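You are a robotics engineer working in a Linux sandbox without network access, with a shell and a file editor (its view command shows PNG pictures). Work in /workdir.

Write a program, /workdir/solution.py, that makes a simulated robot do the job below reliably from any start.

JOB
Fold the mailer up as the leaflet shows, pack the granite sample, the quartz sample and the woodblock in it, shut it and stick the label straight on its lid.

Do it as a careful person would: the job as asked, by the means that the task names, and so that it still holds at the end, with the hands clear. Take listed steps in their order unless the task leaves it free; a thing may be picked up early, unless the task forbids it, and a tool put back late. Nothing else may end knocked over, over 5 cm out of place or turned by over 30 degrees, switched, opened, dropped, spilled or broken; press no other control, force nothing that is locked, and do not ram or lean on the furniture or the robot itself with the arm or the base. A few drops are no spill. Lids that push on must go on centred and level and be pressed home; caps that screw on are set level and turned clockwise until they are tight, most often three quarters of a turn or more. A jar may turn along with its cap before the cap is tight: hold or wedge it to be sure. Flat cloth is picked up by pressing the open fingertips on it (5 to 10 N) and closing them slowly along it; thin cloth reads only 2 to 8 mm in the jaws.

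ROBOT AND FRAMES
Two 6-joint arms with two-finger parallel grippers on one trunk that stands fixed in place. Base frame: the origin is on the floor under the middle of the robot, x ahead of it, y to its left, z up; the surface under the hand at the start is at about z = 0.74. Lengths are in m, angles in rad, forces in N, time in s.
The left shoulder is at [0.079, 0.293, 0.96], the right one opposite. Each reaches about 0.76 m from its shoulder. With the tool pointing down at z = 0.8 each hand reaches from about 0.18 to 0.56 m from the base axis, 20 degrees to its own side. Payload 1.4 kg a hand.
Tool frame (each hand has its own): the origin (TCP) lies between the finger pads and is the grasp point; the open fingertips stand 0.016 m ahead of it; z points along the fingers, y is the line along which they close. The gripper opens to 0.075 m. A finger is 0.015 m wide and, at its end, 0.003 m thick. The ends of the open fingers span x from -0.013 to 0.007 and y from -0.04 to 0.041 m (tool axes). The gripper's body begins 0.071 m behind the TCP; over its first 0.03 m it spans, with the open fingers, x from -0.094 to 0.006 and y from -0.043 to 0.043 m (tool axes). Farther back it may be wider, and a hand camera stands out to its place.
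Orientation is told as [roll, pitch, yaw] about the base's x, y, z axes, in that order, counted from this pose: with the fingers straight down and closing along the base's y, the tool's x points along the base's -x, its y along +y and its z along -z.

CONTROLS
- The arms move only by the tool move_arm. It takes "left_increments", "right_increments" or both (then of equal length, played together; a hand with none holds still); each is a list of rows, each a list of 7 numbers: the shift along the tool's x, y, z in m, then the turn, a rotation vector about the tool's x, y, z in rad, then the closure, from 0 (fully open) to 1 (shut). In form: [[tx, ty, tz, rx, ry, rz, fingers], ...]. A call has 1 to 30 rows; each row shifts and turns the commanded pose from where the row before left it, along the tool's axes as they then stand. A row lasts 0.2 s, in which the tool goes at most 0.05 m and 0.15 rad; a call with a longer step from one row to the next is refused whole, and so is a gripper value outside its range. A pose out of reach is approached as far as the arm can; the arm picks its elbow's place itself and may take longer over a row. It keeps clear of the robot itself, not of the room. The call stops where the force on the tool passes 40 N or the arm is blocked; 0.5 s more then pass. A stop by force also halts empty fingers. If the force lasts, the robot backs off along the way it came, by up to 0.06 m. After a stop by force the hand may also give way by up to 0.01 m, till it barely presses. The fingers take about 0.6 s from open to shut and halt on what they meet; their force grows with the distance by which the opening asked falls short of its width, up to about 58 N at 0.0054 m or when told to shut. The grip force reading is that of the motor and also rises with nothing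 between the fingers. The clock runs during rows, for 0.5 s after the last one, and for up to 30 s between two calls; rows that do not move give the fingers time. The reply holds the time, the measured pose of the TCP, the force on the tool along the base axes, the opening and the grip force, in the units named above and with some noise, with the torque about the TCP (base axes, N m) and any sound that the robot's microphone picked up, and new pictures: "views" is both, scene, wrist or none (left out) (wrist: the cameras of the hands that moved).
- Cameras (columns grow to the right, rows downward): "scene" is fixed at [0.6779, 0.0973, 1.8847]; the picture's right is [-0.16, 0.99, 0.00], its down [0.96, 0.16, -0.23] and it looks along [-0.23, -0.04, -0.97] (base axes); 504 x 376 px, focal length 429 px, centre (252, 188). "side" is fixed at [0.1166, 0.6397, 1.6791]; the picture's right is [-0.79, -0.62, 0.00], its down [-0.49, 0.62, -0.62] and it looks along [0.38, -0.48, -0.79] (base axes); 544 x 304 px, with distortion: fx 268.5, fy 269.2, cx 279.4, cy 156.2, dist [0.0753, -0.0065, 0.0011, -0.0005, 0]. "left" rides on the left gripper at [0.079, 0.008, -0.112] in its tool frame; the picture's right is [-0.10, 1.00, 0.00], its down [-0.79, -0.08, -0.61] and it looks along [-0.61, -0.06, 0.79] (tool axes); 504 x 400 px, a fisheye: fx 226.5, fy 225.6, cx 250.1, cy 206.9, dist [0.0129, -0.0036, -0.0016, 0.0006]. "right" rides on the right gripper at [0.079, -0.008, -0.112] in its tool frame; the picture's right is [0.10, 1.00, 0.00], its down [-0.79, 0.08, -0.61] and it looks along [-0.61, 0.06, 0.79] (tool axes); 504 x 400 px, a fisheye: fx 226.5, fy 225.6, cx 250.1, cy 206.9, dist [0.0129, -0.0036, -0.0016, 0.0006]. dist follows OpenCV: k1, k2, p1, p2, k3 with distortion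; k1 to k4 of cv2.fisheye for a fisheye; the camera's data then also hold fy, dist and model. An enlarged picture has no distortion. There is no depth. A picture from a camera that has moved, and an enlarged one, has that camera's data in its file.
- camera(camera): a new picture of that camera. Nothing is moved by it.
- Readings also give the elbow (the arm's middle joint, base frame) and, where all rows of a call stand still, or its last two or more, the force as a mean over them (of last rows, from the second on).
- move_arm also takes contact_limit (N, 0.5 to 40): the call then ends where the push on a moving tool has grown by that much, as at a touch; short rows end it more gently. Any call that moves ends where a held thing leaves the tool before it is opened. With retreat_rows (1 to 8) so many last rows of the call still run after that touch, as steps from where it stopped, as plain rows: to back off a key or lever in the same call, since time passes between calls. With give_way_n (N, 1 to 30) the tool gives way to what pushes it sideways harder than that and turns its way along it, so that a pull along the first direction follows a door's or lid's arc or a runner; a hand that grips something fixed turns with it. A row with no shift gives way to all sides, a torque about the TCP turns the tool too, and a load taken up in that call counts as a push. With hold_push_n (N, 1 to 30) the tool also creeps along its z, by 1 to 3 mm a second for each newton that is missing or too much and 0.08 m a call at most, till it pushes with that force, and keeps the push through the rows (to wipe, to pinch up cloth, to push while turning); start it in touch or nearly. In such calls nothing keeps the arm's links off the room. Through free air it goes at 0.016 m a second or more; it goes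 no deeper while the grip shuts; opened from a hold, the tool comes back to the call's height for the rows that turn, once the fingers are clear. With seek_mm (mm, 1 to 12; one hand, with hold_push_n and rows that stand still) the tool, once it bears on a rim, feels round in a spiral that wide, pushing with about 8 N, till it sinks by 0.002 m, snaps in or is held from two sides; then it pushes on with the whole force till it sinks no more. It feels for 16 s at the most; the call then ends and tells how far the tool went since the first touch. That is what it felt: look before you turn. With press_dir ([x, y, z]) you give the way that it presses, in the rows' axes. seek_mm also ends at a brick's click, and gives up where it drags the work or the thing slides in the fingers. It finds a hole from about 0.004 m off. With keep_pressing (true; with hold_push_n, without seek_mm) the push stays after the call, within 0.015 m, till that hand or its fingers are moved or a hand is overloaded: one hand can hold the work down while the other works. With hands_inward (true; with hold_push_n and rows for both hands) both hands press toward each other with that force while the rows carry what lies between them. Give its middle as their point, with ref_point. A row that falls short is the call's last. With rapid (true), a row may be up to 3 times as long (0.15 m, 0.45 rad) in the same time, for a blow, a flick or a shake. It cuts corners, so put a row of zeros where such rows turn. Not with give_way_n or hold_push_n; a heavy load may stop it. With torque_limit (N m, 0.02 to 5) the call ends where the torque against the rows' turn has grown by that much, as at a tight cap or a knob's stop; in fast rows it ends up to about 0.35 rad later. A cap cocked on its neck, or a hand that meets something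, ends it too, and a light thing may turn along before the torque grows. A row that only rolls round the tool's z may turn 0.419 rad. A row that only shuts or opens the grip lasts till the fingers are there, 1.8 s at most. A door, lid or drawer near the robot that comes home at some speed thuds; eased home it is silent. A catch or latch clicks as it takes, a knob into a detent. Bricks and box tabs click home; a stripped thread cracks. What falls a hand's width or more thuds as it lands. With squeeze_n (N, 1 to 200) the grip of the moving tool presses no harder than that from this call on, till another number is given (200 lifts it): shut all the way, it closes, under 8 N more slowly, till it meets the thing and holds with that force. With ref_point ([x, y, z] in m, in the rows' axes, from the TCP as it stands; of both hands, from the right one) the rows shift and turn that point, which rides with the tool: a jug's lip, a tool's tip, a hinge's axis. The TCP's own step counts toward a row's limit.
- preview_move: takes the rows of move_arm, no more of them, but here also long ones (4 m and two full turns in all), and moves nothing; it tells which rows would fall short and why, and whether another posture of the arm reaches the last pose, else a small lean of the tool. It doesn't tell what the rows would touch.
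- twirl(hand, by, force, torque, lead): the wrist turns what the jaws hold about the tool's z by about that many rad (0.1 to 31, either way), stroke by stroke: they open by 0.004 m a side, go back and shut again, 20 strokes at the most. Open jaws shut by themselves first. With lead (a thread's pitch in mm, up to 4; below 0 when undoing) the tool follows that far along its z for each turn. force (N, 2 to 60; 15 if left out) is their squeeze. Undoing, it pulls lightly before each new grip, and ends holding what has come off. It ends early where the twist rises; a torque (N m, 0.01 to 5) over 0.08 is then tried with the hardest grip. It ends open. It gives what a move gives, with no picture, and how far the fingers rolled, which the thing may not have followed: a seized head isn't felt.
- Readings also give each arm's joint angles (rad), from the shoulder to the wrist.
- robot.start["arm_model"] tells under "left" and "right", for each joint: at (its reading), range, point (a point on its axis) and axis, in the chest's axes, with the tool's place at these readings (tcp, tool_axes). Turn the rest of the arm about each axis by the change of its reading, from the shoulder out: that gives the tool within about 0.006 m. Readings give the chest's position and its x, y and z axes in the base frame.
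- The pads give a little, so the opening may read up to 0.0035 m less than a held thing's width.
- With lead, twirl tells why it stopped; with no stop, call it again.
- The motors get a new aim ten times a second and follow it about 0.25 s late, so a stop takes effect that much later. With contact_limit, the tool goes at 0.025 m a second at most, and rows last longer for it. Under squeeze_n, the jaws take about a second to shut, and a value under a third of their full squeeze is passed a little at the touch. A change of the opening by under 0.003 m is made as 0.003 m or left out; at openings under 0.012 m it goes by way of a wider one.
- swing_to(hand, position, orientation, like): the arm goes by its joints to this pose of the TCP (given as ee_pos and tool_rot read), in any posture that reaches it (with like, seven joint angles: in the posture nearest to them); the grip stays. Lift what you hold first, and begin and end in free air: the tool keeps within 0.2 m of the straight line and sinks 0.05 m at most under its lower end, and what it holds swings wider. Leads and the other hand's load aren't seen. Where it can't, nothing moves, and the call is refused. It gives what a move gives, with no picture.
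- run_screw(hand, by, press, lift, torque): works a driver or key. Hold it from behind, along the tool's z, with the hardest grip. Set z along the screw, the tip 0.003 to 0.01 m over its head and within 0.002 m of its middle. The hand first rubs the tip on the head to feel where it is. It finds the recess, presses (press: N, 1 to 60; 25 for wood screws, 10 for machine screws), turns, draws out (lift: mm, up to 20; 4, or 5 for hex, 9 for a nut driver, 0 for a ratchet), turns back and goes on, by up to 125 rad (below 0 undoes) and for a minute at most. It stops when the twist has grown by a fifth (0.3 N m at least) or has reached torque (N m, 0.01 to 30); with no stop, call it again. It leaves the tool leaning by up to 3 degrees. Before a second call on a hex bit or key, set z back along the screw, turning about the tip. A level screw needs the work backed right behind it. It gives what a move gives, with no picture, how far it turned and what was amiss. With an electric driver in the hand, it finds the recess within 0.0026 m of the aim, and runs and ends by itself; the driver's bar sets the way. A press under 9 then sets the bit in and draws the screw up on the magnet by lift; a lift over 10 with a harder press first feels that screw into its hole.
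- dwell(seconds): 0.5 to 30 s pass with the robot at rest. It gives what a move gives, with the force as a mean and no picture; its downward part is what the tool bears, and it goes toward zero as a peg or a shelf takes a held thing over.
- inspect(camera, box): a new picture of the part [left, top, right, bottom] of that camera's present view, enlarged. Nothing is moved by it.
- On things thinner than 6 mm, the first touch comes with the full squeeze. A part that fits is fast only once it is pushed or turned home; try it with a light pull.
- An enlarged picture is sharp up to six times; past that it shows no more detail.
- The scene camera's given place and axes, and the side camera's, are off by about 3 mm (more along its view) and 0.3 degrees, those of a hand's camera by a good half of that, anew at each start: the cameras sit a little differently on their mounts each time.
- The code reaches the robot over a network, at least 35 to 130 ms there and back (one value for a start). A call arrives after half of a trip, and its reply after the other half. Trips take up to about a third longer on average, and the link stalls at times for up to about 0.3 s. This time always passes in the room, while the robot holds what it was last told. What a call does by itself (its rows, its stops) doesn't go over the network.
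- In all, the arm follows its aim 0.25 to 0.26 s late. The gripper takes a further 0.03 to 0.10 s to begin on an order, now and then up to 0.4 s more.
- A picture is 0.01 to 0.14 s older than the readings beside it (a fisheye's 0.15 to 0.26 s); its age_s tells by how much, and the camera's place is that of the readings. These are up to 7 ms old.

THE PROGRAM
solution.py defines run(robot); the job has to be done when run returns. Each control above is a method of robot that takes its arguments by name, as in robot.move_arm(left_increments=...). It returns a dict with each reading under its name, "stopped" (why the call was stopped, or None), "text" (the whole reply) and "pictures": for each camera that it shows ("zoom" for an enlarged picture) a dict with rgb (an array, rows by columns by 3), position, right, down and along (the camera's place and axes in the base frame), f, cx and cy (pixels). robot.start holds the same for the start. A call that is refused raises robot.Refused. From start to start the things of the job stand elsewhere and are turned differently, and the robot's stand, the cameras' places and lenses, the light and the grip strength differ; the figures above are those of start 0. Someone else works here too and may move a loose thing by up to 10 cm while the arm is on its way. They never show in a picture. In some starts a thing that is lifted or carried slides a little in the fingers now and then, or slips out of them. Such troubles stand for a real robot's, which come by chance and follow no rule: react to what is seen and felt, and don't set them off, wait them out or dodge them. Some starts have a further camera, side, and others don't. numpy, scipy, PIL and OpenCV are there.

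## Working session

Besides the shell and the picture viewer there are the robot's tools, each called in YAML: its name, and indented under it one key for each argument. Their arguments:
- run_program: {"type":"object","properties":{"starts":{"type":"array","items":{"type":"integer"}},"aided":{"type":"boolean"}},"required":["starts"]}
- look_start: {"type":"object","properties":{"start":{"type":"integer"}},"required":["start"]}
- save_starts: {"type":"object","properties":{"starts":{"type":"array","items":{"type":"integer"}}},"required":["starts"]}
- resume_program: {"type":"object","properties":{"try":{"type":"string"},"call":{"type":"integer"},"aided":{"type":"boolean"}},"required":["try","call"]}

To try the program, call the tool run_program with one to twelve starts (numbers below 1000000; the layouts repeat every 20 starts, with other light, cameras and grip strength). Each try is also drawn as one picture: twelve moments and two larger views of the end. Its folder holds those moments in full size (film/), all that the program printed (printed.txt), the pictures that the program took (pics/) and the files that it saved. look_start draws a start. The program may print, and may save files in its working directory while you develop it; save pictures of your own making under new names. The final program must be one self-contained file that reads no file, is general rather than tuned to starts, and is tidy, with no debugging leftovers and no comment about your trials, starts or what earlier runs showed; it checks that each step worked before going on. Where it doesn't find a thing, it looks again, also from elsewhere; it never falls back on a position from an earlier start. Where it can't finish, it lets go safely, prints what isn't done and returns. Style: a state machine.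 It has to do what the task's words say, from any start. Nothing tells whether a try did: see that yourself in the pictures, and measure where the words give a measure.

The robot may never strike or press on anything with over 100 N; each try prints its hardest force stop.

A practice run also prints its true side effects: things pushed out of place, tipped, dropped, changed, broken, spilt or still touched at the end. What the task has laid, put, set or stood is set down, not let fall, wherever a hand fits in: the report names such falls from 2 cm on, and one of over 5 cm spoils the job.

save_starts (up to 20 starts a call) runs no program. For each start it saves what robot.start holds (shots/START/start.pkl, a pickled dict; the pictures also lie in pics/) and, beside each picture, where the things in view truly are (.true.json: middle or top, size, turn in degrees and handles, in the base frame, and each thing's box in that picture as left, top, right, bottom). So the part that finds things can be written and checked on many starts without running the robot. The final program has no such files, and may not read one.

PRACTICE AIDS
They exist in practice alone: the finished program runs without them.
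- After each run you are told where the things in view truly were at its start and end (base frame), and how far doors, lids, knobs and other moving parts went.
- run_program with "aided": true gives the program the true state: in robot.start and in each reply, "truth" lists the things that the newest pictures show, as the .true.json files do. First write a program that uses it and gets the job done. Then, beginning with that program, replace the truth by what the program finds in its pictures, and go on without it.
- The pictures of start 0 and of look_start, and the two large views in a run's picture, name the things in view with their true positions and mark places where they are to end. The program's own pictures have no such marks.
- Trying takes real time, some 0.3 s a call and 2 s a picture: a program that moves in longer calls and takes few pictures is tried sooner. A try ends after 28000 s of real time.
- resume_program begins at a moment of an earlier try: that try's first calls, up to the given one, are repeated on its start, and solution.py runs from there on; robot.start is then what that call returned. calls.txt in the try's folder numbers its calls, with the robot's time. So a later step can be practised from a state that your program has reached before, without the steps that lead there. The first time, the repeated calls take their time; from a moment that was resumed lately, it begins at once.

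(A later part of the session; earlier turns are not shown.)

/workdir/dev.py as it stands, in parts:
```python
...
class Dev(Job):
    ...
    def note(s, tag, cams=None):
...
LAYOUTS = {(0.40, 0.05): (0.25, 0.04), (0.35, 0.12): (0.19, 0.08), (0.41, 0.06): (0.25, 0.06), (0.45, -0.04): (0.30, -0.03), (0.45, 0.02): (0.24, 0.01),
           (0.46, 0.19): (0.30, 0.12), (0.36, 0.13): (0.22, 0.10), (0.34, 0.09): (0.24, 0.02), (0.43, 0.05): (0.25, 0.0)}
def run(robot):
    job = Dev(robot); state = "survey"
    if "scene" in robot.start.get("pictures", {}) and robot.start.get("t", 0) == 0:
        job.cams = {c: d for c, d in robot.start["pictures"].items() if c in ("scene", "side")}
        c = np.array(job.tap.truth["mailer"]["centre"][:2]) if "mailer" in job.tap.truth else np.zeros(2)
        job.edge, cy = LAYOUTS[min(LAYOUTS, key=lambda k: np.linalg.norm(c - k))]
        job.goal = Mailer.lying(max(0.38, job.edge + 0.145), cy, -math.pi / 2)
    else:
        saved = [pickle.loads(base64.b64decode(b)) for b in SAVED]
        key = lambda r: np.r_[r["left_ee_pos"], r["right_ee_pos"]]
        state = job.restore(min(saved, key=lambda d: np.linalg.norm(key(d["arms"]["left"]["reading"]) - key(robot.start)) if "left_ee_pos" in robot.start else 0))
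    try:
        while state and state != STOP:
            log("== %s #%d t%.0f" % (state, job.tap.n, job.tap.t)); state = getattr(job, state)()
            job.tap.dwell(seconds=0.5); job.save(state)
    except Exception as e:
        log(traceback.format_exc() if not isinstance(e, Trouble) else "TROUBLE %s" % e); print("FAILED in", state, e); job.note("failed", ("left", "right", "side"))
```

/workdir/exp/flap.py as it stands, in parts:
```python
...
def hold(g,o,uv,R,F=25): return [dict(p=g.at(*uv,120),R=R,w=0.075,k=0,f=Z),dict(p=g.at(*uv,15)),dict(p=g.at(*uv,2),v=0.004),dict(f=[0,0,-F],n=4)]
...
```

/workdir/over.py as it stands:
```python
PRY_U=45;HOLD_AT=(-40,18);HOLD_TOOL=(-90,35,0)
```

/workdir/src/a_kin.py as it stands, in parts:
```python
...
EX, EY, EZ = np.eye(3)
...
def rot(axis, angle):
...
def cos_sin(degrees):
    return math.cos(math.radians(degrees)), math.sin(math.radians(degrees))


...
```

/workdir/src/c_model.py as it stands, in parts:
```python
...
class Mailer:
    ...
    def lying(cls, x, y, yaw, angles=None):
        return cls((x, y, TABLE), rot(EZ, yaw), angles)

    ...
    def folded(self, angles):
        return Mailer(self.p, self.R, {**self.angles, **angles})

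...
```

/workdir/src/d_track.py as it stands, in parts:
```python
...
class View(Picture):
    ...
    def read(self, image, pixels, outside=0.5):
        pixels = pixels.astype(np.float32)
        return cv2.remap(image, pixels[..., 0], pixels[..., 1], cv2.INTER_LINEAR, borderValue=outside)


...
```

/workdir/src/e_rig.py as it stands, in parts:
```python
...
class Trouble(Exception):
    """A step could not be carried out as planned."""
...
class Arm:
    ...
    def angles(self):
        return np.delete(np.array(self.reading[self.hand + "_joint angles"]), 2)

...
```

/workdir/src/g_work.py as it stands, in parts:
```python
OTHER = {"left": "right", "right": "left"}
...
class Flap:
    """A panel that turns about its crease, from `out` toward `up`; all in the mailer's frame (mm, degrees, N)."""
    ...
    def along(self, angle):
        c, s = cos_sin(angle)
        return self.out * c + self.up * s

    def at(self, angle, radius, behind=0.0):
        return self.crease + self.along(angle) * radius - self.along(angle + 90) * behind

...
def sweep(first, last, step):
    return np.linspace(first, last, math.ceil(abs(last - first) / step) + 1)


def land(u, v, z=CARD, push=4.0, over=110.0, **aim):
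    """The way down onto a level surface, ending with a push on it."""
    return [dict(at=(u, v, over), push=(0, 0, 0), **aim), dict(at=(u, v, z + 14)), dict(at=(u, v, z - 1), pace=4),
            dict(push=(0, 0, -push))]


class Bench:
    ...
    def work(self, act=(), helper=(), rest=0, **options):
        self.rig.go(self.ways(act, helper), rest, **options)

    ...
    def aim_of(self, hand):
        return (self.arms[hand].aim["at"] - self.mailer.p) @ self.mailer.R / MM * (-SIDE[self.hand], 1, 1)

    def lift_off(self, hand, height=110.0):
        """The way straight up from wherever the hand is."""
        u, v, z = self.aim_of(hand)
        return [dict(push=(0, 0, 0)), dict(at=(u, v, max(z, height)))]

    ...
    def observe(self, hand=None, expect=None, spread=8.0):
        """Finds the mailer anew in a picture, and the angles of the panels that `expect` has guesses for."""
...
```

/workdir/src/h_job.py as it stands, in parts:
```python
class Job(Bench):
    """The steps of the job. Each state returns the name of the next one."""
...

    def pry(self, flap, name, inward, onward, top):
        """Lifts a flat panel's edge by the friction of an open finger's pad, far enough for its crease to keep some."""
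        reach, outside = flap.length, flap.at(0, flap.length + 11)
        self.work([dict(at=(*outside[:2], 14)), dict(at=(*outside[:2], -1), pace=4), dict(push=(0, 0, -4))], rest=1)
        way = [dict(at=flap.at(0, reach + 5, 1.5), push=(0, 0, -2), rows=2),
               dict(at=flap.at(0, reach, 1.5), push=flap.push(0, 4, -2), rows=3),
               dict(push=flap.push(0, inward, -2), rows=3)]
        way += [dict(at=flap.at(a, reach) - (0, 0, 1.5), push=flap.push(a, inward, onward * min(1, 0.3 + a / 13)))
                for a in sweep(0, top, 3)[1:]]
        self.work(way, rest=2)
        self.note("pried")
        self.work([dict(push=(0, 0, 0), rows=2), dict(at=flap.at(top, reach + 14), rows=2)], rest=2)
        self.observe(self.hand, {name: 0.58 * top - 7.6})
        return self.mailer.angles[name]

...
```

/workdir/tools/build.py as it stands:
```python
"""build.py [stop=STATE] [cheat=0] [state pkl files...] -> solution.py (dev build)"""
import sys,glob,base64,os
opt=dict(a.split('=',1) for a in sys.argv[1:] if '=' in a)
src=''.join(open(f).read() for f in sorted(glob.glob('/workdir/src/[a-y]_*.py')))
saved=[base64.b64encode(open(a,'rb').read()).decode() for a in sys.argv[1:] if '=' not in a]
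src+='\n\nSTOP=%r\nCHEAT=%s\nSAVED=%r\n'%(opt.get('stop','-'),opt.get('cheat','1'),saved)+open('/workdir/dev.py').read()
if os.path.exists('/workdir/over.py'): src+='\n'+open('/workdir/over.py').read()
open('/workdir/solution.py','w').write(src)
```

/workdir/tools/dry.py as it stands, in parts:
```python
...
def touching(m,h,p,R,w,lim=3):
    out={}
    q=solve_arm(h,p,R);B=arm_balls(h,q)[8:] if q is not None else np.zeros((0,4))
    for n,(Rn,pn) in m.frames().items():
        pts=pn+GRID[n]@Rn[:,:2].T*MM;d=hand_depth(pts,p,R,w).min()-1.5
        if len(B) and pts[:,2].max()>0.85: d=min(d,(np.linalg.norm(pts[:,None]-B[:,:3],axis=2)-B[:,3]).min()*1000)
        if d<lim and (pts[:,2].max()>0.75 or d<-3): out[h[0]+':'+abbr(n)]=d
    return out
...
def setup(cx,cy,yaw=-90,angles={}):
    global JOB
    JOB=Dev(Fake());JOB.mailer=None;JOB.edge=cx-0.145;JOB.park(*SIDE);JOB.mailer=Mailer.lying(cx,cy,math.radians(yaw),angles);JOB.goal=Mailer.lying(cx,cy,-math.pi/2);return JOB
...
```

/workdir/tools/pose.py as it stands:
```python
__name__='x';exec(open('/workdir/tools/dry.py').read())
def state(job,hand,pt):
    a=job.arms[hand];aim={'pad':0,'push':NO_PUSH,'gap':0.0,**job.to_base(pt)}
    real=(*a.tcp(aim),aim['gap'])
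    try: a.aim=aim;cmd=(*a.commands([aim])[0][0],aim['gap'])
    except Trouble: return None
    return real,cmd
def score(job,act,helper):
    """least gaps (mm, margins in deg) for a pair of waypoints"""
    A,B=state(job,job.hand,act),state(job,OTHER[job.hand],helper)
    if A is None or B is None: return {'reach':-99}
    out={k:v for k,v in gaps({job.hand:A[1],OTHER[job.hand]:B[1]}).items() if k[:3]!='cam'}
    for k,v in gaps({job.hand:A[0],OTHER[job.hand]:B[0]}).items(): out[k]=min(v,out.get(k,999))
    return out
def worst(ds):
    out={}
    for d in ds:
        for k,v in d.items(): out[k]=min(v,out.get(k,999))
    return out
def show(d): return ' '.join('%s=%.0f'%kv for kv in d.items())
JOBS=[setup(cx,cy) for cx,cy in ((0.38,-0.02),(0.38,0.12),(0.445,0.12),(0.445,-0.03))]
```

```bash
cd /workdir; python3 - <<'E'
s=open('src/h_job.py').read()
s=s[:s.index('    def pry(')]+'''    def hold(self, u, v, push, pose):
        """The helper presses the floor down with its shut fingertips."""
        self.work(helper=land(u, v, push=push, over=self.aim_of(OTHER[self.hand])[2], tool=pose, gap=0, pad=0))

    def pry(self, flap, inward, onward, top, pose=None, spin=0.0):
        """Lifts a flat panel's edge by the friction of an open finger's pad, far enough for a crease to keep some.

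        With `spin` the hand, held as `pose`, turns along by that share of the panel's angle."""
        reach, outside = flap.length, flap.at(0, flap.length + 11)
        way = [dict(at=(*outside[:2], 14)), dict(at=(*outside[:2], -1), pace=4), dict(push=(0, 0, -4), rows=2),
               dict(at=flap.at(0, reach + 5, 1.5), push=(0, 0, -2), rows=2),
               dict(at=flap.at(0, reach, 1.5), push=flap.push(0, 4, -2), rows=3),
               dict(push=flap.push(0, inward, -2), rows=3)]
        for a in sweep(0, top, 3)[1:]:
            way.append(dict(at=flap.at(a, reach - 6 * spin * (a / top) ** 2) - (0, 0, 1.5),
                            push=flap.push(a, inward, onward * min(1, 0.3 + a / 13))))
            if spin:
                way[-1]["tool"] = rot(EX, -math.radians(spin * a)) @ tool(*pose)
        self.work(way, rest=2)
        self.note("pried")
        self.work([dict(push=(0, 0, 0), rows=2), dict(at=flap.at(top, reach + 14), rows=2)], rest=2)

    def fold_over(self, flap, angle, pose, last):
        """Takes a pried edge onto the pad of an open finger and lays the panel over to `last`, then lets it rise."""
        reach, need = flap.length, 0.055 * flap.length
        edge, beside = flap.at(angle, reach)[2], flap.at(0, reach + 11)
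        under = np.array([0, 0, min(15, edge - 2)])
        way = [dict(at=(*beside[:2], edge + 12), tool=pose), dict(at=(*beside[:2], edge - under[2] + 1), pace=6),
               dict(at=flap.at(angle, reach) - under, push=flap.push(angle, 2, 0), pace=5)]
        way += [dict(at=flap.at(a, reach) - under, push=flap.push(a, 2, need / 2)) for a in sweep(angle, 50, 6)[1:]]
        self.work(way)
        self.note("caught")
        way = [dict(at=flap.at(a, reach - 13, 1.5), push=flap.push(a, 0, need)) for a in sweep(60, last, 9)]
        self.work(way, rest=2)
        self.note("folded")
        way = [dict(at=flap.at(a, reach - 13, 1.5), push=(0, 0, 0)) for a in sweep(last, 65, 18)]
        self.work(way + [dict(at=(*flap.at(65, reach - 13)[:2], 95))], rest=2)

    def front_wall(self):
        self.hand = "right"
        self.work([dict(at=(45, -133, 60), tool=(108, 8, -8), pad=1, gap=50)],
                  [dict(at=(-40, 22, 60), tool=(-95, 38, 0), gap=0, pad=0)], rest=2)
        self.observe(self.hand)
        self.hold(-40, 22, 26, (-95, 38, 0))
        for inward in (9, 12):
            self.pry(Flap((45, -59, 1.5), (0, -1, 0), 63), inward, 2.5, 39)
            self.observe(self.hand, {"front": 14})
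            if self.mailer.angles["front"] > 7:
                break
        else:
            raise Trouble("the front wall does not come up")
        self.work(helper=[dict(push=(0, 0, -20))])
        self.fold_over(Flap((75, -59, 1.5), (0, -1, 0), 63), self.mailer.angles["front"], (90, 35, -8), 170)
        self.observe(self.hand, {"front": 88})
        self.work(helper=self.lift_off("left"))
        return "ears"

    def ears(self):
        for self.hand in ("right", "left"):
            self.work([dict(at=(150, -60, 110), tool=(90, 30, 0), gap=0, pad=0)],
                      [dict(at=(-60, 25, 110), tool=(-95, 38, 0), gap=0, pad=0)], rest=2)
            self.observe(self.hand, {"front": self.mailer.angles["front"]})
            self.hold(-60, 25, 18, (-95, 38, 0))
            self.front_ear()
            self.back_ear()
            self.side()
            self.work(self.lift_off(self.hand, 140), self.lift_off(OTHER[self.hand]))
        return "back_wall"

    def front_ear(self):
        name, wall = self.hand + " front ear", Flap((99.8, -59, 1.5), (0, -1, 0), 63)
        angle = self.mailer.angles["front"]
        flap = Flap(wall.at(angle, 36), (1, 0, 0), 55, wall.along(angle + 90))
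        way = [dict(at=flap.at(0, 42, 25) + (0, 0, 60)), dict(at=flap.at(0, 42, 22))]
        way += [dict(at=flap.at(a, 42, 9), push=flap.push(a, 0, 1.2)) for a in sweep(0, 170, 12)]
        self.work(way, rest=2)
        self.note("ear folded")
        way = [dict(at=flap.at(a, 42, 9), push=(0, 0, 0)) for a in sweep(170, 75, 24)]
        self.work(way + [dict(at=flap.at(75, 42, 9) + (0, 0, 65))], rest=2)
        self.observe(self.hand, {name: 90})

    def back_ear(self):
        name, flap = self.hand + " back ear", Flap((99.8, 85, 1.5), (1, 0, 0), 55.2)
        self.work([dict(at=(166, 85, 90), tool=(-15, 17, 8), pad=-1, gap=50), dict(at=(166, 85, 50))], rest=2)
        self.observe(self.hand)
        for inward in (4, 6):
            self.pry(flap, inward, 0.9, 42)
            self.observe(self.hand, {name: 16})
            if self.mailer.angles[name] > 7:
                break
        else:
            raise Trouble(f"the {name} does not come up")
        self.fold_over(flap, self.mailer.angles[name], (0, 20, 8), 168)
        self.observe(self.hand, {name: 90})

    def side(self):
        outer, top, pose = self.hand + " outer", self.hand + " top", (-18, 8, 8)
        flap = Flap((103.3, 0, 1.5), (1, 0, 0), 131.2)
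        self.work([dict(at=(245, 0, 95), tool=pose, pad=-1, gap=70), dict(at=(245, 0, 50))], rest=2)
        self.observe(self.hand)
        for inward in (3, 5):
            self.pry(flap, inward, 0.75, 42, pose, 0.8)
            self.observe(self.hand, {outer: 5, top: 20})
            u, _, z = self.side_point(self.mailer.angles[outer], self.mailer.angles[top], 68)
            if z > 14:
                break
        else:
            raise Trouble(f"the {self.hand} side does not come up")
        bend, first = self.mailer.angles[top], self.mailer.angles[outer]
        under = np.array([0, 0, min(18, z - 4)])
        way = [dict(at=(250, 0, z + 15), tool=(0, 20, 25)), dict(at=(u + 3, 0, z - under[2]), pace=8)]
        for a in sweep(first, 88, 6):
            way.append(dict(at=self.side_point(a, bend + 6, 68) - under - (np.interp(a, (0, 88), (8, 0)), 0, 0),
                            push=(-0.8, 0, 0.5), tool=(0, 20, np.interp(a, (0, 88), (25, 5)))))
        self.work(way, rest=2)
        self.note("side up")
        self.work([dict(at=self.side_point(a, bend, 68) - under, push=(0, 0, 0)) for a in sweep(88, 35, 14)]
                  + [dict(at=(210, 0, 140))], rest=2)
        self.observe(self.hand, {outer: 45, top: bend})

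    @staticmethod
    def side_point(outer, bend, radius, behind=0.0, v=0.0):
        """A place on a side's inner wall, for the outer wall's angle and the bend at its top."""
        crease = Flap((103.3, v, 1.5), (1, 0, 0), 63).at(outer, 63)
        strip = Flap(crease, (1, 0, 0), 6.9).at(outer + min(bend, 90), 6.9)
        return Flap(strip, (1, 0, 0), 61.3).at(outer + bend, radius - 6.9, behind)

    def back_wall(self):
        self.hand = "right"
        wall = Flap((99.8, 59, 1.5), (0, 1, 0), 63)

        def grip(angle):
            tilt = np.interp(angle, (0, 85), (22, 45))
            c, s = cos_sin(tilt)
            return dict(at=wall.at(angle, 43, -38) + (0, 9 * s, -9 * c), tool=(0, tilt, 0))

        first = grip(0)
        self.work([dict(first, at=first["at"] + (0, -20, 70), gap=34, pad=0)],
                  [dict(at=(-45, -20, 130), tool=(0, 20, 0), gap=0, pad=0)], rest=2)
        self.observe(self.hand, {"right back ear": self.mailer.angles["right back ear"]})
        self.hold(-45, -20, 24, (0, 20, 0))
        self.work([dict(first, pace=12)])
        self.work([dict(gap=0, rows=5)], squeeze_n=12)
        self.note("gripped")
        self.work([dict(grip(a), push=wall.push(a + 41, 0, 3.2)) for a in sweep(0, 86, 5)], rest=2)
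        self.note("cranked", ("right", "left", "side"))
        self.work([dict(rows=3)], squeeze_n=200)
        self.mailer = self.mailer.folded({"back": 86})
        self.work(helper=self.lift_off("left", 150))
        self.note("held", ("right", "left", "side"))
        return "first_side"

    def roll(self):
        """Stands a side up and rolls its inner wall in, until the tabs sit in the floor's slots."""
        outer, top, v = self.hand + " outer", self.hand + " top", -12
        first, bend = self.mailer.angles[outer], self.mailer.angles[top] + self.mailer.angles[self.hand + " inner"]
        beside = self.side_point(first, bend, 52, 22, v)
        way = [dict(at=(*beside[:2], 150), tool=(0, 28, 0), pad=1, gap=70), dict(at=beside)]
        way += [dict(at=self.side_point(a, bend, 52, 5, v), push=(-1, 0, 0)) for a in sweep(first, 90, 8)]
        self.work(way, rest=1)
        self.note("stood")
        way = []
        for b in sweep(bend, 172, 6):
            at, (c, s) = self.side_point(90, b, 50, 3, v), cos_sin(b)
            outside = np.interp(b, (70, 95, 115, 130), (128, 113, 107, 105))
            way.append(dict(at=at, gap=min(70, outside - at[0]), push=(-2.2 * max(c, 0) - np.interp(b, (110, 140), (1, 0)), 0, -2 * s),
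                            tool=(0, 28, np.interp(b, (50, 85, 115, 160), (0, -15, -15, 0)))))
        self.work(way[:len(way) // 2], rest=1)
        self.note("half")
        self.work(way[len(way) // 2:], rest=1)
        self.note("rolled")
        self.work([dict(at=(99.85, v, 18), pad=0, gap=9, push=(0, 0, 0), rows=3), dict(gap=0, rows=3)])
        self.note("pinched")
        self.work([dict(gap=40, rows=3), dict(at=(99.85, v - 40, 120))], rest=2)
        self.mailer = self.mailer.folded({outer: 90, top: 90, self.hand + " inner": 90})
        self.note("let go", (self.hand, "side", "scene"))

    def first_side(self):
        self.hand = "left"
        self.work(helper=[dict(push=self.arms["right"].aim["push"] @ self.mailer.R * (-1, 1, 1) - (0, 0, 4))])
        self.roll()
        self.work(helper=[dict(push=(0, 0, 0), rows=2), dict(gap=34, rows=3), dict(at=(-99.8, -30, 140))])
        self.note("released", ("right", "side"))
        return "second_side"

    def second_side(self):
        self.hand = "right"
        self.work([dict(at=(150, -30, 150), tool=(0, 28, 0))], [dict(at=(-55, -12, 130), tool=(0, 28, 0), gap=0, pad=0)], rest=2)
        self.observe(self.hand, {"right outer": self.mailer.angles["right outer"]})
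        self.hold(-55, -12, 18, (0, 28, 0))
        self.roll()
        self.work(helper=self.lift_off("left", 130))
        return None
'''
open('src/h_job.py','w').write(s)
E
rm over.py; python3 tools/build.py; python3 tools/dry.py front_wall 0.38,0.0 0.445,0.12
```

```text
-- 0.38,0.0
   pry:838<front_wall:865 r n=31 r:fron=-3@12
   fold_over:850<front_wall:872 r n=19 r:fron=-3@14
front_wall 32 s
   front_ear:895<ears:883 r n=21 r:rfe=-2@4
   fold_over:850<back_ear:912 r n=17 r:rbe=-3@12
   side:934<ears:885 r n=30 r:ri=1@14
   hold:822<ears:882 l n=12 r:ri=-7@8
   front_ear:895<ears:883 l n=21 l:lfe=-2@4
   fold_over:850<back_ear:912 l n=17 l:lbe=-3@12
   side:934<ears:885 l n=30 l:li=1@14
   ears:886 l n=7 r:ri=-7@0
ears 122 s
   back_wall:962 r n=5 r:rbe=-2@4
   back_wall:964 r n=21 hh'=15@16 r:rbe=-2@0
   back_wall:968 r n=9 hh=14@4 hh'=9@4
back_wall 20 s
   first_side:999 l n=1 r:rbe=-2@0
   roll:979<first_side:1000 l n=16 l:li=-3@8
   roll:987<first_side:1000 l n=15 hh=11@14 hh'=-5@14
   roll:989<first_side:1000 l n=15 hh=2@2 hh'=-10@2 l:lfe=-0@6
   roll:991<first_side:1000 l n=6 l:lfe=-2@5 l:lo=3@2
   roll:993<first_side:1000 l n=9 l:lo=-3@2
   first_side:1001 l n=9 r:rbe=-2@0
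first_side 19 s
   hold:822<second_side:1009 r n=12 l:lt=2@8
   roll:979<second_side:1010 r n=13 r:ri=-0@4
   roll:987<second_side:1010 r n=15 hh=-0@14 hh'=-18@14
   roll:989<second_side:1010 r n=15 hh=2@0 hh'=-38@4 r:rfe=-0@6
   roll:991<second_side:1010 r n=6 hh'=9@0 r:rfe=-2@5 r:ro=3@2
   roll:993<second_side:1010 r n=9 hh'=11@0 r:ro=-3@2
   second_side:1011 r n=8 hh=13@7 hh'=15@7 l:lt=2@0
second_side 22 s
-- 0.445,0.12
   pry:838<front_wall:865 r n=31 r:fron=-3@12
   fold_over:850<front_wall:872 r n=19 r:fron=-3@14
front_wall 32 s
   front_ear:895<ears:883 r n=21 r:rfe=-2@4
   fold_over:850<back_ear:912 r n=17 r:rbe=-3@12Traceback (most recent call last):
  File "/workdir/tools/dry.py", line 80, in <module>
    t=job.tap.t;name=state;state=getattr(job,state)();print(name,'%.0f s'%(job.tap.t-t))
                                 ~~~~~~~~~~~~~~~~~~^^
  File "solution.py", line 884, in ears
  File "solution.py", line 912, in back_ear
  File "solution.py", line 853, in fold_over
  File "solution.py", line 718, in work
  File "solution.py", line 579, in go
  File "/workdir/tools/dry.py", line 50, in dry_move
    plans={h:s.arms[h].commands(a+a[-1:]*(n-len(a))) for h,a in aims.items()};worst={}
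             ~~~~~~~~~~~~~~~~~~^^^^^^^^^^^^^^^^^^^^^
  File "solution.py", line 507, in commands
Trouble: the right hand does not reach there
```

```bash
cd /workdir; cat > /tmp/s.py <<'E'
exec(open('/workdir/tools/pose.py').read())
JOBS=[setup(cx,cy) for cx,cy in ((0.38,-0.03),(0.38,0.12),(0.405,0.12),(0.405,-0.03))]
for j in JOBS: j.hand='left'
wall = Flap((-99.8, 59, 1.5), (0, 1, 0), 63)
def acts(hd,lean,tilt=28):
    out=[]
    for b in (85,100,115,130):
        at=Job.side_point(90,b,50,3,-12);outside = np.interp(b, (70, 95, 115, 130), (128, 113, 107, 105))
        out.append(dict(at=at,gap=min(70,outside-at[0]),pad=1,tool=(hd,tilt,lean*np.interp(b,(115,160),(1,0)))))
    return out
print('first side')
for hh,hl in ((0,0),(0,-10),(-12,0),(-12,-10)):
  for hd,lean in ((0,-15),(0,-8),(0,0),(15,-15),(15,-8),(25,-15)):
    h=dict(at=wall.at(86,43,-38)+(0,6,-6),tool=(hh,45,hl),push=(0,-2,-5))
    print(hh,hl,hd,lean,show(worst(score(j,a,h) for j in JOBS for a in acts(hd,lean))))
print('second side')
for j in JOBS: j.hand='right'
for hp,ht in (((-55,-5),(-45,25,0)),((-55,0),(-70,25,0)),((-65,0),(-30,25,-12)),((-65,0),(-30,20,-20))):
  for hd,lean in ((0,-15),(0,-8),(15,-15)):
    h=dict(at=(*hp,2),tool=ht,push=(0,0,-16))
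    print(hp,ht,hd,lean,show(worst(score(j,a,h) for j in JOBS for a in acts(hd,lean))))
E
python3 /tmp/s.py | sed 's/body[lr]=[0-9]* //g; s/cam[lr]=[0-9]* *//g'
```

```text
first side
0 0 0 -15 ml=40 mr=35 hh=-10 
0 0 0 -8 ml=37 mr=35 hh=15 
0 0 0 0 ml=35 mr=35 hh=44 
0 0 15 -15 ml=37 mr=35 hh=4 
0 0 15 -8 ml=36 mr=35 hh=30 
0 0 25 -15 ml=35 mr=35 hh=15 
0 -10 0 -15 ml=40 mr=30 hh=26 
0 -10 0 -8 ml=37 mr=30 hh=51 
0 -10 0 0 ml=35 mr=30 hh=81 
0 -10 15 -15 ml=37 mr=30 hh=41 
0 -10 15 -8 ml=36 mr=30 hh=67 
0 -10 25 -15 ml=35 mr=30 hh=52 
-12 0 0 -15 ml=40 mr=32 hh=13 
-12 0 0 -8 ml=37 mr=32 hh=38 
-12 0 0 0 ml=35 mr=32 hh=68 
-12 0 15 -15 ml=37 mr=32 hh=28 
-12 0 15 -8 ml=36 mr=32 hh=54 
-12 0 25 -15 ml=35 mr=32 hh=39 
-12 -10 0 -15 ml=40 mr=30 hh=48 
-12 -10 0 -8 ml=37 mr=30 hh=73 
-12 -10 0 0 ml=35 mr=30 hh=102 
-12 -10 15 -15 ml=37 mr=30 hh=63 
-12 -10 15 -8 ml=36 mr=30 hh=88 
-12 -10 25 -15 ml=35 mr=30 hh=74 
second side
(-55, -5) (-45, 25, 0) 0 -15 mr=29 ml=38 hh=-18 
(-55, -5) (-45, 25, 0) 0 -8 mr=42 ml=38 hh=6 
(-55, -5) (-45, 25, 0) 15 -15 mr=43 ml=38 hh=0 
(-55, 0) (-70, 25, 0) 0 -15 mr=29 ml=45 hh=-5 
(-55, 0) (-70, 25, 0) 0 -8 mr=42 ml=45 hh=12 
(-55, 0) (-70, 25, 0) 15 -15 mr=43 ml=45 hh=7 
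(-65, 0) (-30, 25, -12) 0 -15 mr=29 ml=42 hh=21 
(-65, 0) (-30, 25, -12) 0 -8 mr=42 ml=42 hh=45 
(-65, 0) (-30, 25, -12) 15 -15 mr=43 ml=42 hh=28 
(-65, 0) (-30, 20, -20) 0 -15 mr=29 ml=52 hh=35 
(-65, 0) (-30, 20, -20) 0 -8 mr=42 ml=52 hh=54 
(-65, 0) (-30, 20, -20) 15 -15 mr=43 ml=52 hh=39 
```

```bash
cd /workdir; python3 - <<'E'
s=open('src/h_job.py').read()
s=s.replace('''            self.back_ear()
            self.side()
            self.work(self.lift_off(self.hand, 140), self.lift_off(OTHER[self.hand]))
        return "back_wall"
''','''            self.back_ear()
            self.work(self.lift_off(self.hand), self.lift_off(OTHER[self.hand]))
        return "sides"

    def sides(self):
        for self.hand in ("right", "left"):
            self.work([dict(at=(245, 0, 140), tool=(-18, 8, 8), pad=-1, gap=70)],
                      [dict(at=(-35, 0, 140), tool=(-30, 15, 0), gap=0, pad=0)])
            self.hold(-35, 0, 16, (-30, 15, 0))
            self.side()
            self.work(helper=self.lift_off(OTHER[self.hand], 140))
        return "back_wall"
''')
s=s.replace('''self.work([dict(at=(245, 0, 95), tool=pose, pad=-1, gap=70), dict(at=(245, 0, 50))], rest=2)''','''self.work([dict(at=(245, 0, 50))], rest=2)''')
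s=s.replace("(0, 20, 8), 168)","(0, 27, 8), 168)")
s=s.replace("tool=(0, 28, np.interp(b, (50, 85, 115, 160), (0, -15, -15, 0)))))","tool=(np.interp(b, (120, 160), (14, 0)), 28, np.interp(b, (50, 85, 115, 160), (0, -9, -9, 0)))))")
s=s.replace("way = [dict(at=(*beside[:2], 150), tool=(0, 28, 0), pad=1, gap=70)","way = [dict(at=(*beside[:2], 150), tool=(14, 28, 0), pad=1, gap=70)")
s=s.replace("[dict(at=(-55, -12, 130), tool=(0, 28, 0), gap=0, pad=0)]","[dict(at=(-58, 0, 130), tool=(-30, 22, -15), gap=0, pad=0)]").replace("self.hold(-55, -12, 18, (0, 28, 0))","self.hold(-58, 0, 18, (-30, 22, -15))")
s=s.replace("(-45, -20, 130), tool=(0, 20, 0)","(-45, -15, 130), tool=(-15, 18, -6)").replace("self.hold(-45, -20, 24, (0, 20, 0))","self.hold(-45, -15, 24, (-15, 18, -6))")
open('src/h_job.py','w').write(s)
s=open('dev.py').read()
s=s.replace("Mailer.lying(max(0.38, job.edge + 0.145), cy","Mailer.lying(0.395, cy").replace("(0.30, 0.12)","(0.30, 0.10)")
open('dev.py','w').write(s)
E
python3 tools/build.py; python3 tools/dry.py front_wall 0.38,-0.03 0.405,0.11
```

```text
-- 0.38,-0.03
   pry:838<front_wall:865 r n=31 r:fron=-3@12
   fold_over:850<front_wall:872 r n=19 r:fron=-3@14
front_wall 32 s
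   front_ear:903<ears:883 r n=21 r:rfe=-2@4
   fold_over:850<back_ear:920 r n=17 r:rbe=-3@12
   front_ear:903<ears:883 l n=21 l:lfe=-2@4
   fold_over:850<back_ear:920 l n=17 l:lbe=-3@12
ears 80 s
   pry:838<side:929 r n=32 hh'=1@30
   pry:840<side:929 r n=6 hh'=1@0
   side:942<sides:893 r n=30 hh=-25@28 hh'=-35@26 r:ri=1@14
   side:944<sides:893 r n=10 hh=-12@0 hh'=-30@0
   pry:838<side:929 l n=32 hh'=-5@30
   pry:840<side:929 l n=6 hh'=-5@0
   side:942<sides:893 l n=30 hh=-24@28 hh'=-31@28 l:li=1@14
   side:944<sides:893 l n=10 hh=-11@0 hh'=-33@0
sides 58 s
   back_wall:970 r n=5 r:rbe=-2@4
   back_wall:972 r n=21 r:rbe=-2@0
   back_wall:976 r n=9 l:lid=0@0
back_wall 18 s
   first_side:1007 l n=1 r:rbe=-2@0
   roll:987<first_side:1008 l n=16 l:li=-4@8
   roll:997<first_side:1008 l n=15 l:lfe=3@8
   roll:999<first_side:1008 l n=6 l:lfe=-2@5 l:lo=3@2
   roll:1001<first_side:1008 l n=9 l:lo=-3@2
   first_side:1009 l n=9 r:rbe=-2@0
first_side 19 s
   second_side:1015 r n=8 l:tuck=-7@6
   hold:822<second_side:1017 r n=12 l:tuck=-11@8 l:lid=-14@8 l:lw=-6@8 l:lo=-8@8 l:lt=-11@8 l:li=-11@8 l:lfe=-1@8 l:lbe=3@8
   roll:987<second_side:1018 r n=14 r:ri=-4@6
   roll:997<second_side:1018 r n=15 r:rfe=3@8
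   roll:999<second_side:1018 r n=6 r:rfe=-2@5 r:ro=3@2
   roll:1001<second_side:1018 r n=9 r:ro=-3@2
   second_side:1019 r n=8 l:lid=-14@0 l:tuck=-11@0 l:lfe=-1@0 l:lbe=3@0 l:lo=-8@0 l:lt=-11@0 l:li=-11@0 l:lw=-6@0
second_side 23 s
-- 0.405,0.11
   pry:838<front_wall:865 r n=31 hh=13@12 r:fron=-3@12
   fold_over:850<front_wall:872 r n=19 r:fron=-3@14
front_wall 32 s
   front_ear:903<ears:883 r n=21 r:rfe=-2@4
   fold_over:850<back_ear:920 r n=17 r:rbe=-3@12
   front_ear:903<ears:883 l n=21 l:lfe=-2@4
   fold_over:850<back_ear:920 l n=17 l:lbe=-3@12
ears 80 s
   pry:838<side:929 r n=32 hh'=-4@30
   pry:840<side:929 r n=6 hh'=-4@0
   side:942<sides:893 r n=30 hh=-18@28 hh'=-33@28 r:ri=1@14
   side:944<sides:893 r n=10 hh=-6@0 hh'=-27@0
   pry:838<side:929 l n=32 hh'=11@30
   pry:840<side:929 l n=6 hh'=11@0
   side:942<sides:893 l n=30 hh=-22@28 hh'=-32@26 l:li=1@14
   side:944<sides:893 l n=10 hh=-11@0 hh'=-32@0
sides 58 s
   back_wall:970 r n=5 r:rbe=-2@4
   back_wall:972 r n=21 r:rbe=-2@0
   back_wall:976 r n=9 l:lid=0@0
back_wall 18 s
   first_side:1007 l n=1 r:rbe=-2@0
   roll:987<first_side:1008 l n=16 l:li=-4@8
   roll:997<first_side:1008 l n=15 l:lfe=3@8
   roll:999<first_side:1008 l n=6 l:lfe=-2@5 l:lo=3@2
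   roll:1001<first_side:1008 l n=9 l:lo=-3@2
   first_side:1009 l n=9 r:rbe=-2@0
first_side 19 s
   second_side:1015 r n=8 l:tuck=-7@6
   hold:822<second_side:1017 r n=12 l:tuck=-18@8 l:lid=-14@8 l:lw=-6@8 l:lo=-8@8 l:lt=-11@8 l:li=-11@8 l:lfe=-1@8 l:lbe=3@8
   roll:987<second_side:1018 r n=14 r:ri=-4@6
   roll:997<second_side:1018 r n=15 r:rfe=3@8
   roll:999<second_side:1018 r n=6 r:rfe=-2@5 r:ro=3@2
   roll:1001<second_side:1018 r n=9 r:ro=-3@2
   second_side:1019 r n=8 l:lid=-14@0 l:tuck=-18@0 l:lfe=-1@0 l:lbe=3@0 l:lo=-8@0 l:lt=-11@0 l:li=-11@0 l:lw=-6@0
second_side 23 s
```

```bash
cd /workdir; cat >> tools/pose.py <<'E'
JOBS=[setup(cx,cy) for cx,cy in ((0.38,-0.03),(0.405,0.11))]
def clear(job,hand,pt,angles,skip=()):
    st=state(job,hand,pt)
    if st is None: return {'reach':-99}
    return {k:v for k,v in touching(job.mailer.folded(angles),hand,*st[0],lim=15).items() if k[2:] not in skip}
def best_hold(acts,angles,force,box,hands=('right',),n=250,seed=0,bonus=lambda x:0):
    rng=np.random.default_rng(seed);lo,hi=np.array(box,float).T
    def f(x,full=False):
        h=dict(at=(x[0],x[1],2),tool=tuple(x[2:]),push=(0,0,-force));ds=[]
        for j in JOBS:
            for j.hand in hands:
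                ds+=[score(j,a,h) for a in acts]+[clear(j,OTHER[j.hand],h,angles,('floo',))]
        w=worst(ds)
        if full: return w
        return min(v*(2 if ':' in k or k[0]=='m' else 1) for k,v in w.items())+bonus(x)
    bx=(lo+hi)/2;bf=f(bx)
    for i in range(n):
        x=np.clip(bx+rng.normal(size=5)*(hi-lo)*0.25*(1-i/n+0.1)*(rng.random(5)<0.6),lo,hi);v=f(x)
        if v>bf: bx,bf=x,v
    print(np.round(bx),show({k:v for k,v in f(bx,True).items() if v<40}))
E
cat > /tmp/s.py <<'E'
exec(open('/workdir/tools/pose.py').read())
A={'front':88,'left front ear':90,'right front ear':90,'left back ear':90,'right back ear':90}
fl=Flap((103.3, 0, 1.5), (1, 0, 0), 131.2)
acts=[dict(at=fl.at(42,125),tool=rot(EX,-math.radians(34))@tool(-18,8,8),pad=-1,gap=70,push=fl.push(42,4,1)),dict(at=Job.side_point(88,30,68)-(0,0,18),tool=(0,20,10),pad=-1,gap=50)]
best_hold(acts,{**A,'left outer':45,'left top':28,'right outer':45,'right top':28},14,[(-80,-20),(-10,30),(-70,0),(5,35),(-20,5)],('right','left'),100)
B={**A,'back':88,'left outer':90,'left top':90,'left inner':90}
acts=[]
for b in (85,100,115):
    at=Job.side_point(90,b,50,3,-12);outside = np.interp(b, (70, 95, 115, 130), (128, 113, 107, 105))
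    acts.append(dict(at=at,gap=min(70,outside-at[0]),pad=1,tool=(14,28,-9)))
best_hold(acts,B,16,[(-75,-20),(-30,10),(-90,0),(15,38),(-20,10)],n=150)
E
python3 /tmp/s.py
```

```text
[-50.  10. -35.  20.  -8.] mr=7 ml=27 hh=17 l:li=14 r:ri=14
[-47. -14. -74.  26.   3.] hh=9 l:fron=3 l:lbe=12 l:lo=6 l:lt=4 l:li=4 l:lid=12 l:tuck=7
```

```bash
cd /workdir; python3 - <<'E'
s=open('src/h_job.py').read()
s=s.replace("(-35, 0, 140), tool=(-30, 15, 0)","(-50, 8, 140), tool=(-35, 20, -8)").replace("self.hold(-35, 0, 16, (-30, 15, 0))","self.hold(-50, 8, 16, (-35, 20, -8))")
s=s.replace("way = [dict(at=(250, 0, z + 15), tool=(0, 20, 25))","way = [dict(at=(250, 0, z + 15), tool=(0, 20, 25), gap=50)").replace("(25, 5)))))","(25, 10)))))")
s=s.replace("(-45, -15, 130), tool=(-15, 18, -6)","(-45, -17, 130), tool=(-12, 24, -6)").replace("self.hold(-45, -15, 24, (-15, 18, -6))","self.hold(-45, -17, 24, (-12, 24, -6))")
s=s[:s.index('        self.work([dict(gap=40, rows=3), dict(at=(99.85')]+'''        self.mailer = self.mailer.folded({outer: 90, top: 90, self.hand + " inner": 90})

    def first_side(self):
        self.hand = "left"
        self.work(helper=[dict(push=self.arms["right"].aim["push"] @ self.mailer.R * (-1, 1, 1) - (0, 0, 4))])
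        self.roll()
        self.work([dict(push=(0, 0, -8))])
        self.work(helper=[dict(push=(0, 0, 0), rows=2), dict(gap=34, rows=3), dict(at=(-99.8, -30, 150))])
        self.note("released", ("right", "side"))
        return "second_side"

    def second_side(self):
        self.hand = "right"
        self.work([dict(at=(150, -30, 150), tool=(0, 28, 0))], rest=2)
        self.observe(self.hand, {"right outer": self.mailer.angles["right outer"]})
        self.roll()
        self.work([dict(gap=40, rows=4), dict(at=(99.85, -50, 120))], [dict(push=(0, 0, 0), gap=40, rows=4), dict(at=(-99.85, -50, 120))], rest=2)
        self.note("let go", ("left", "right", "side", "scene"))
        return None
'''
open('src/h_job.py','w').write(s)
E
python3 tools/build.py; python3 tools/dry.py sides 0.38,-0.03 0.405,0.11 fron:88 lfe:90 rfe:90 lbe:90 rbe:90
```

```text
-- 0.38,-0.03
   side:942<sides:893 r n=30 r:ri=1@14
   side:942<sides:893 l n=30 l:li=1@14
sides 58 s
   back_wall:970 r n=5 r:rbe=-2@4
   back_wall:972 r n=21 r:rbe=-2@0
back_wall 18 s
   first_side:1005 l n=1 r:rbe=-2@0
   roll:987<first_side:1006 l n=16 l:li=-4@8
   roll:997<first_side:1006 l n=15 l:lfe=3@8
   roll:999<first_side:1006 l n=6 l:lfe=-2@5 l:lo=3@2
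   first_side:1007 l n=2 l:lfe=-2@0 l:lo=-5@0 l:lt=-5@0 l:li=-5@0
   first_side:1008 l n=10 r:rbe=-2@0
first_side 18 s
   roll:987<second_side:1016 r n=14 r:ri=-4@6
   roll:997<second_side:1016 r n=15 r:rfe=3@8
   roll:999<second_side:1016 r n=6 r:rfe=-2@5 r:ro=3@2
   second_side:1017 r n=10 r:ro=0@0 r:rt=0@0 r:ri=0@0 l:lo=0@0 l:lt=0@0 l:li=0@0
second_side 17 s
-- 0.405,0.11
   side:942<sides:893 r n=30 r:ri=1@14
   side:942<sides:893 l n=30 l:li=1@14
sides 57 s
   back_wall:970 r n=5 r:rbe=-2@4
   back_wall:972 r n=21 r:rbe=-2@0
back_wall 18 s
   first_side:1005 l n=1 r:rbe=-2@0
   roll:987<first_side:1006 l n=16 l:li=-4@8
   roll:997<first_side:1006 l n=15 l:lfe=3@8
   roll:999<first_side:1006 l n=6 l:lfe=-2@5 l:lo=3@2
   first_side:1007 l n=2 l:lfe=-2@0 l:lo=-5@0 l:lt=-5@0 l:li=-5@0
   first_side:1008 l n=10 r:rbe=-2@0
first_side 18 s
   roll:987<second_side:1016 r n=14 r:ri=-4@6
   roll:997<second_side:1016 r n=15 r:rfe=3@8
   roll:999<second_side:1016 r n=6 r:rfe=-2@5 r:ro=3@2
   second_side:1017 r n=10 r:ro=0@0 r:rt=0@0 r:ri=0@0 l:lo=0@0 l:lt=0@0 l:li=0@0
second_side 17 s
```

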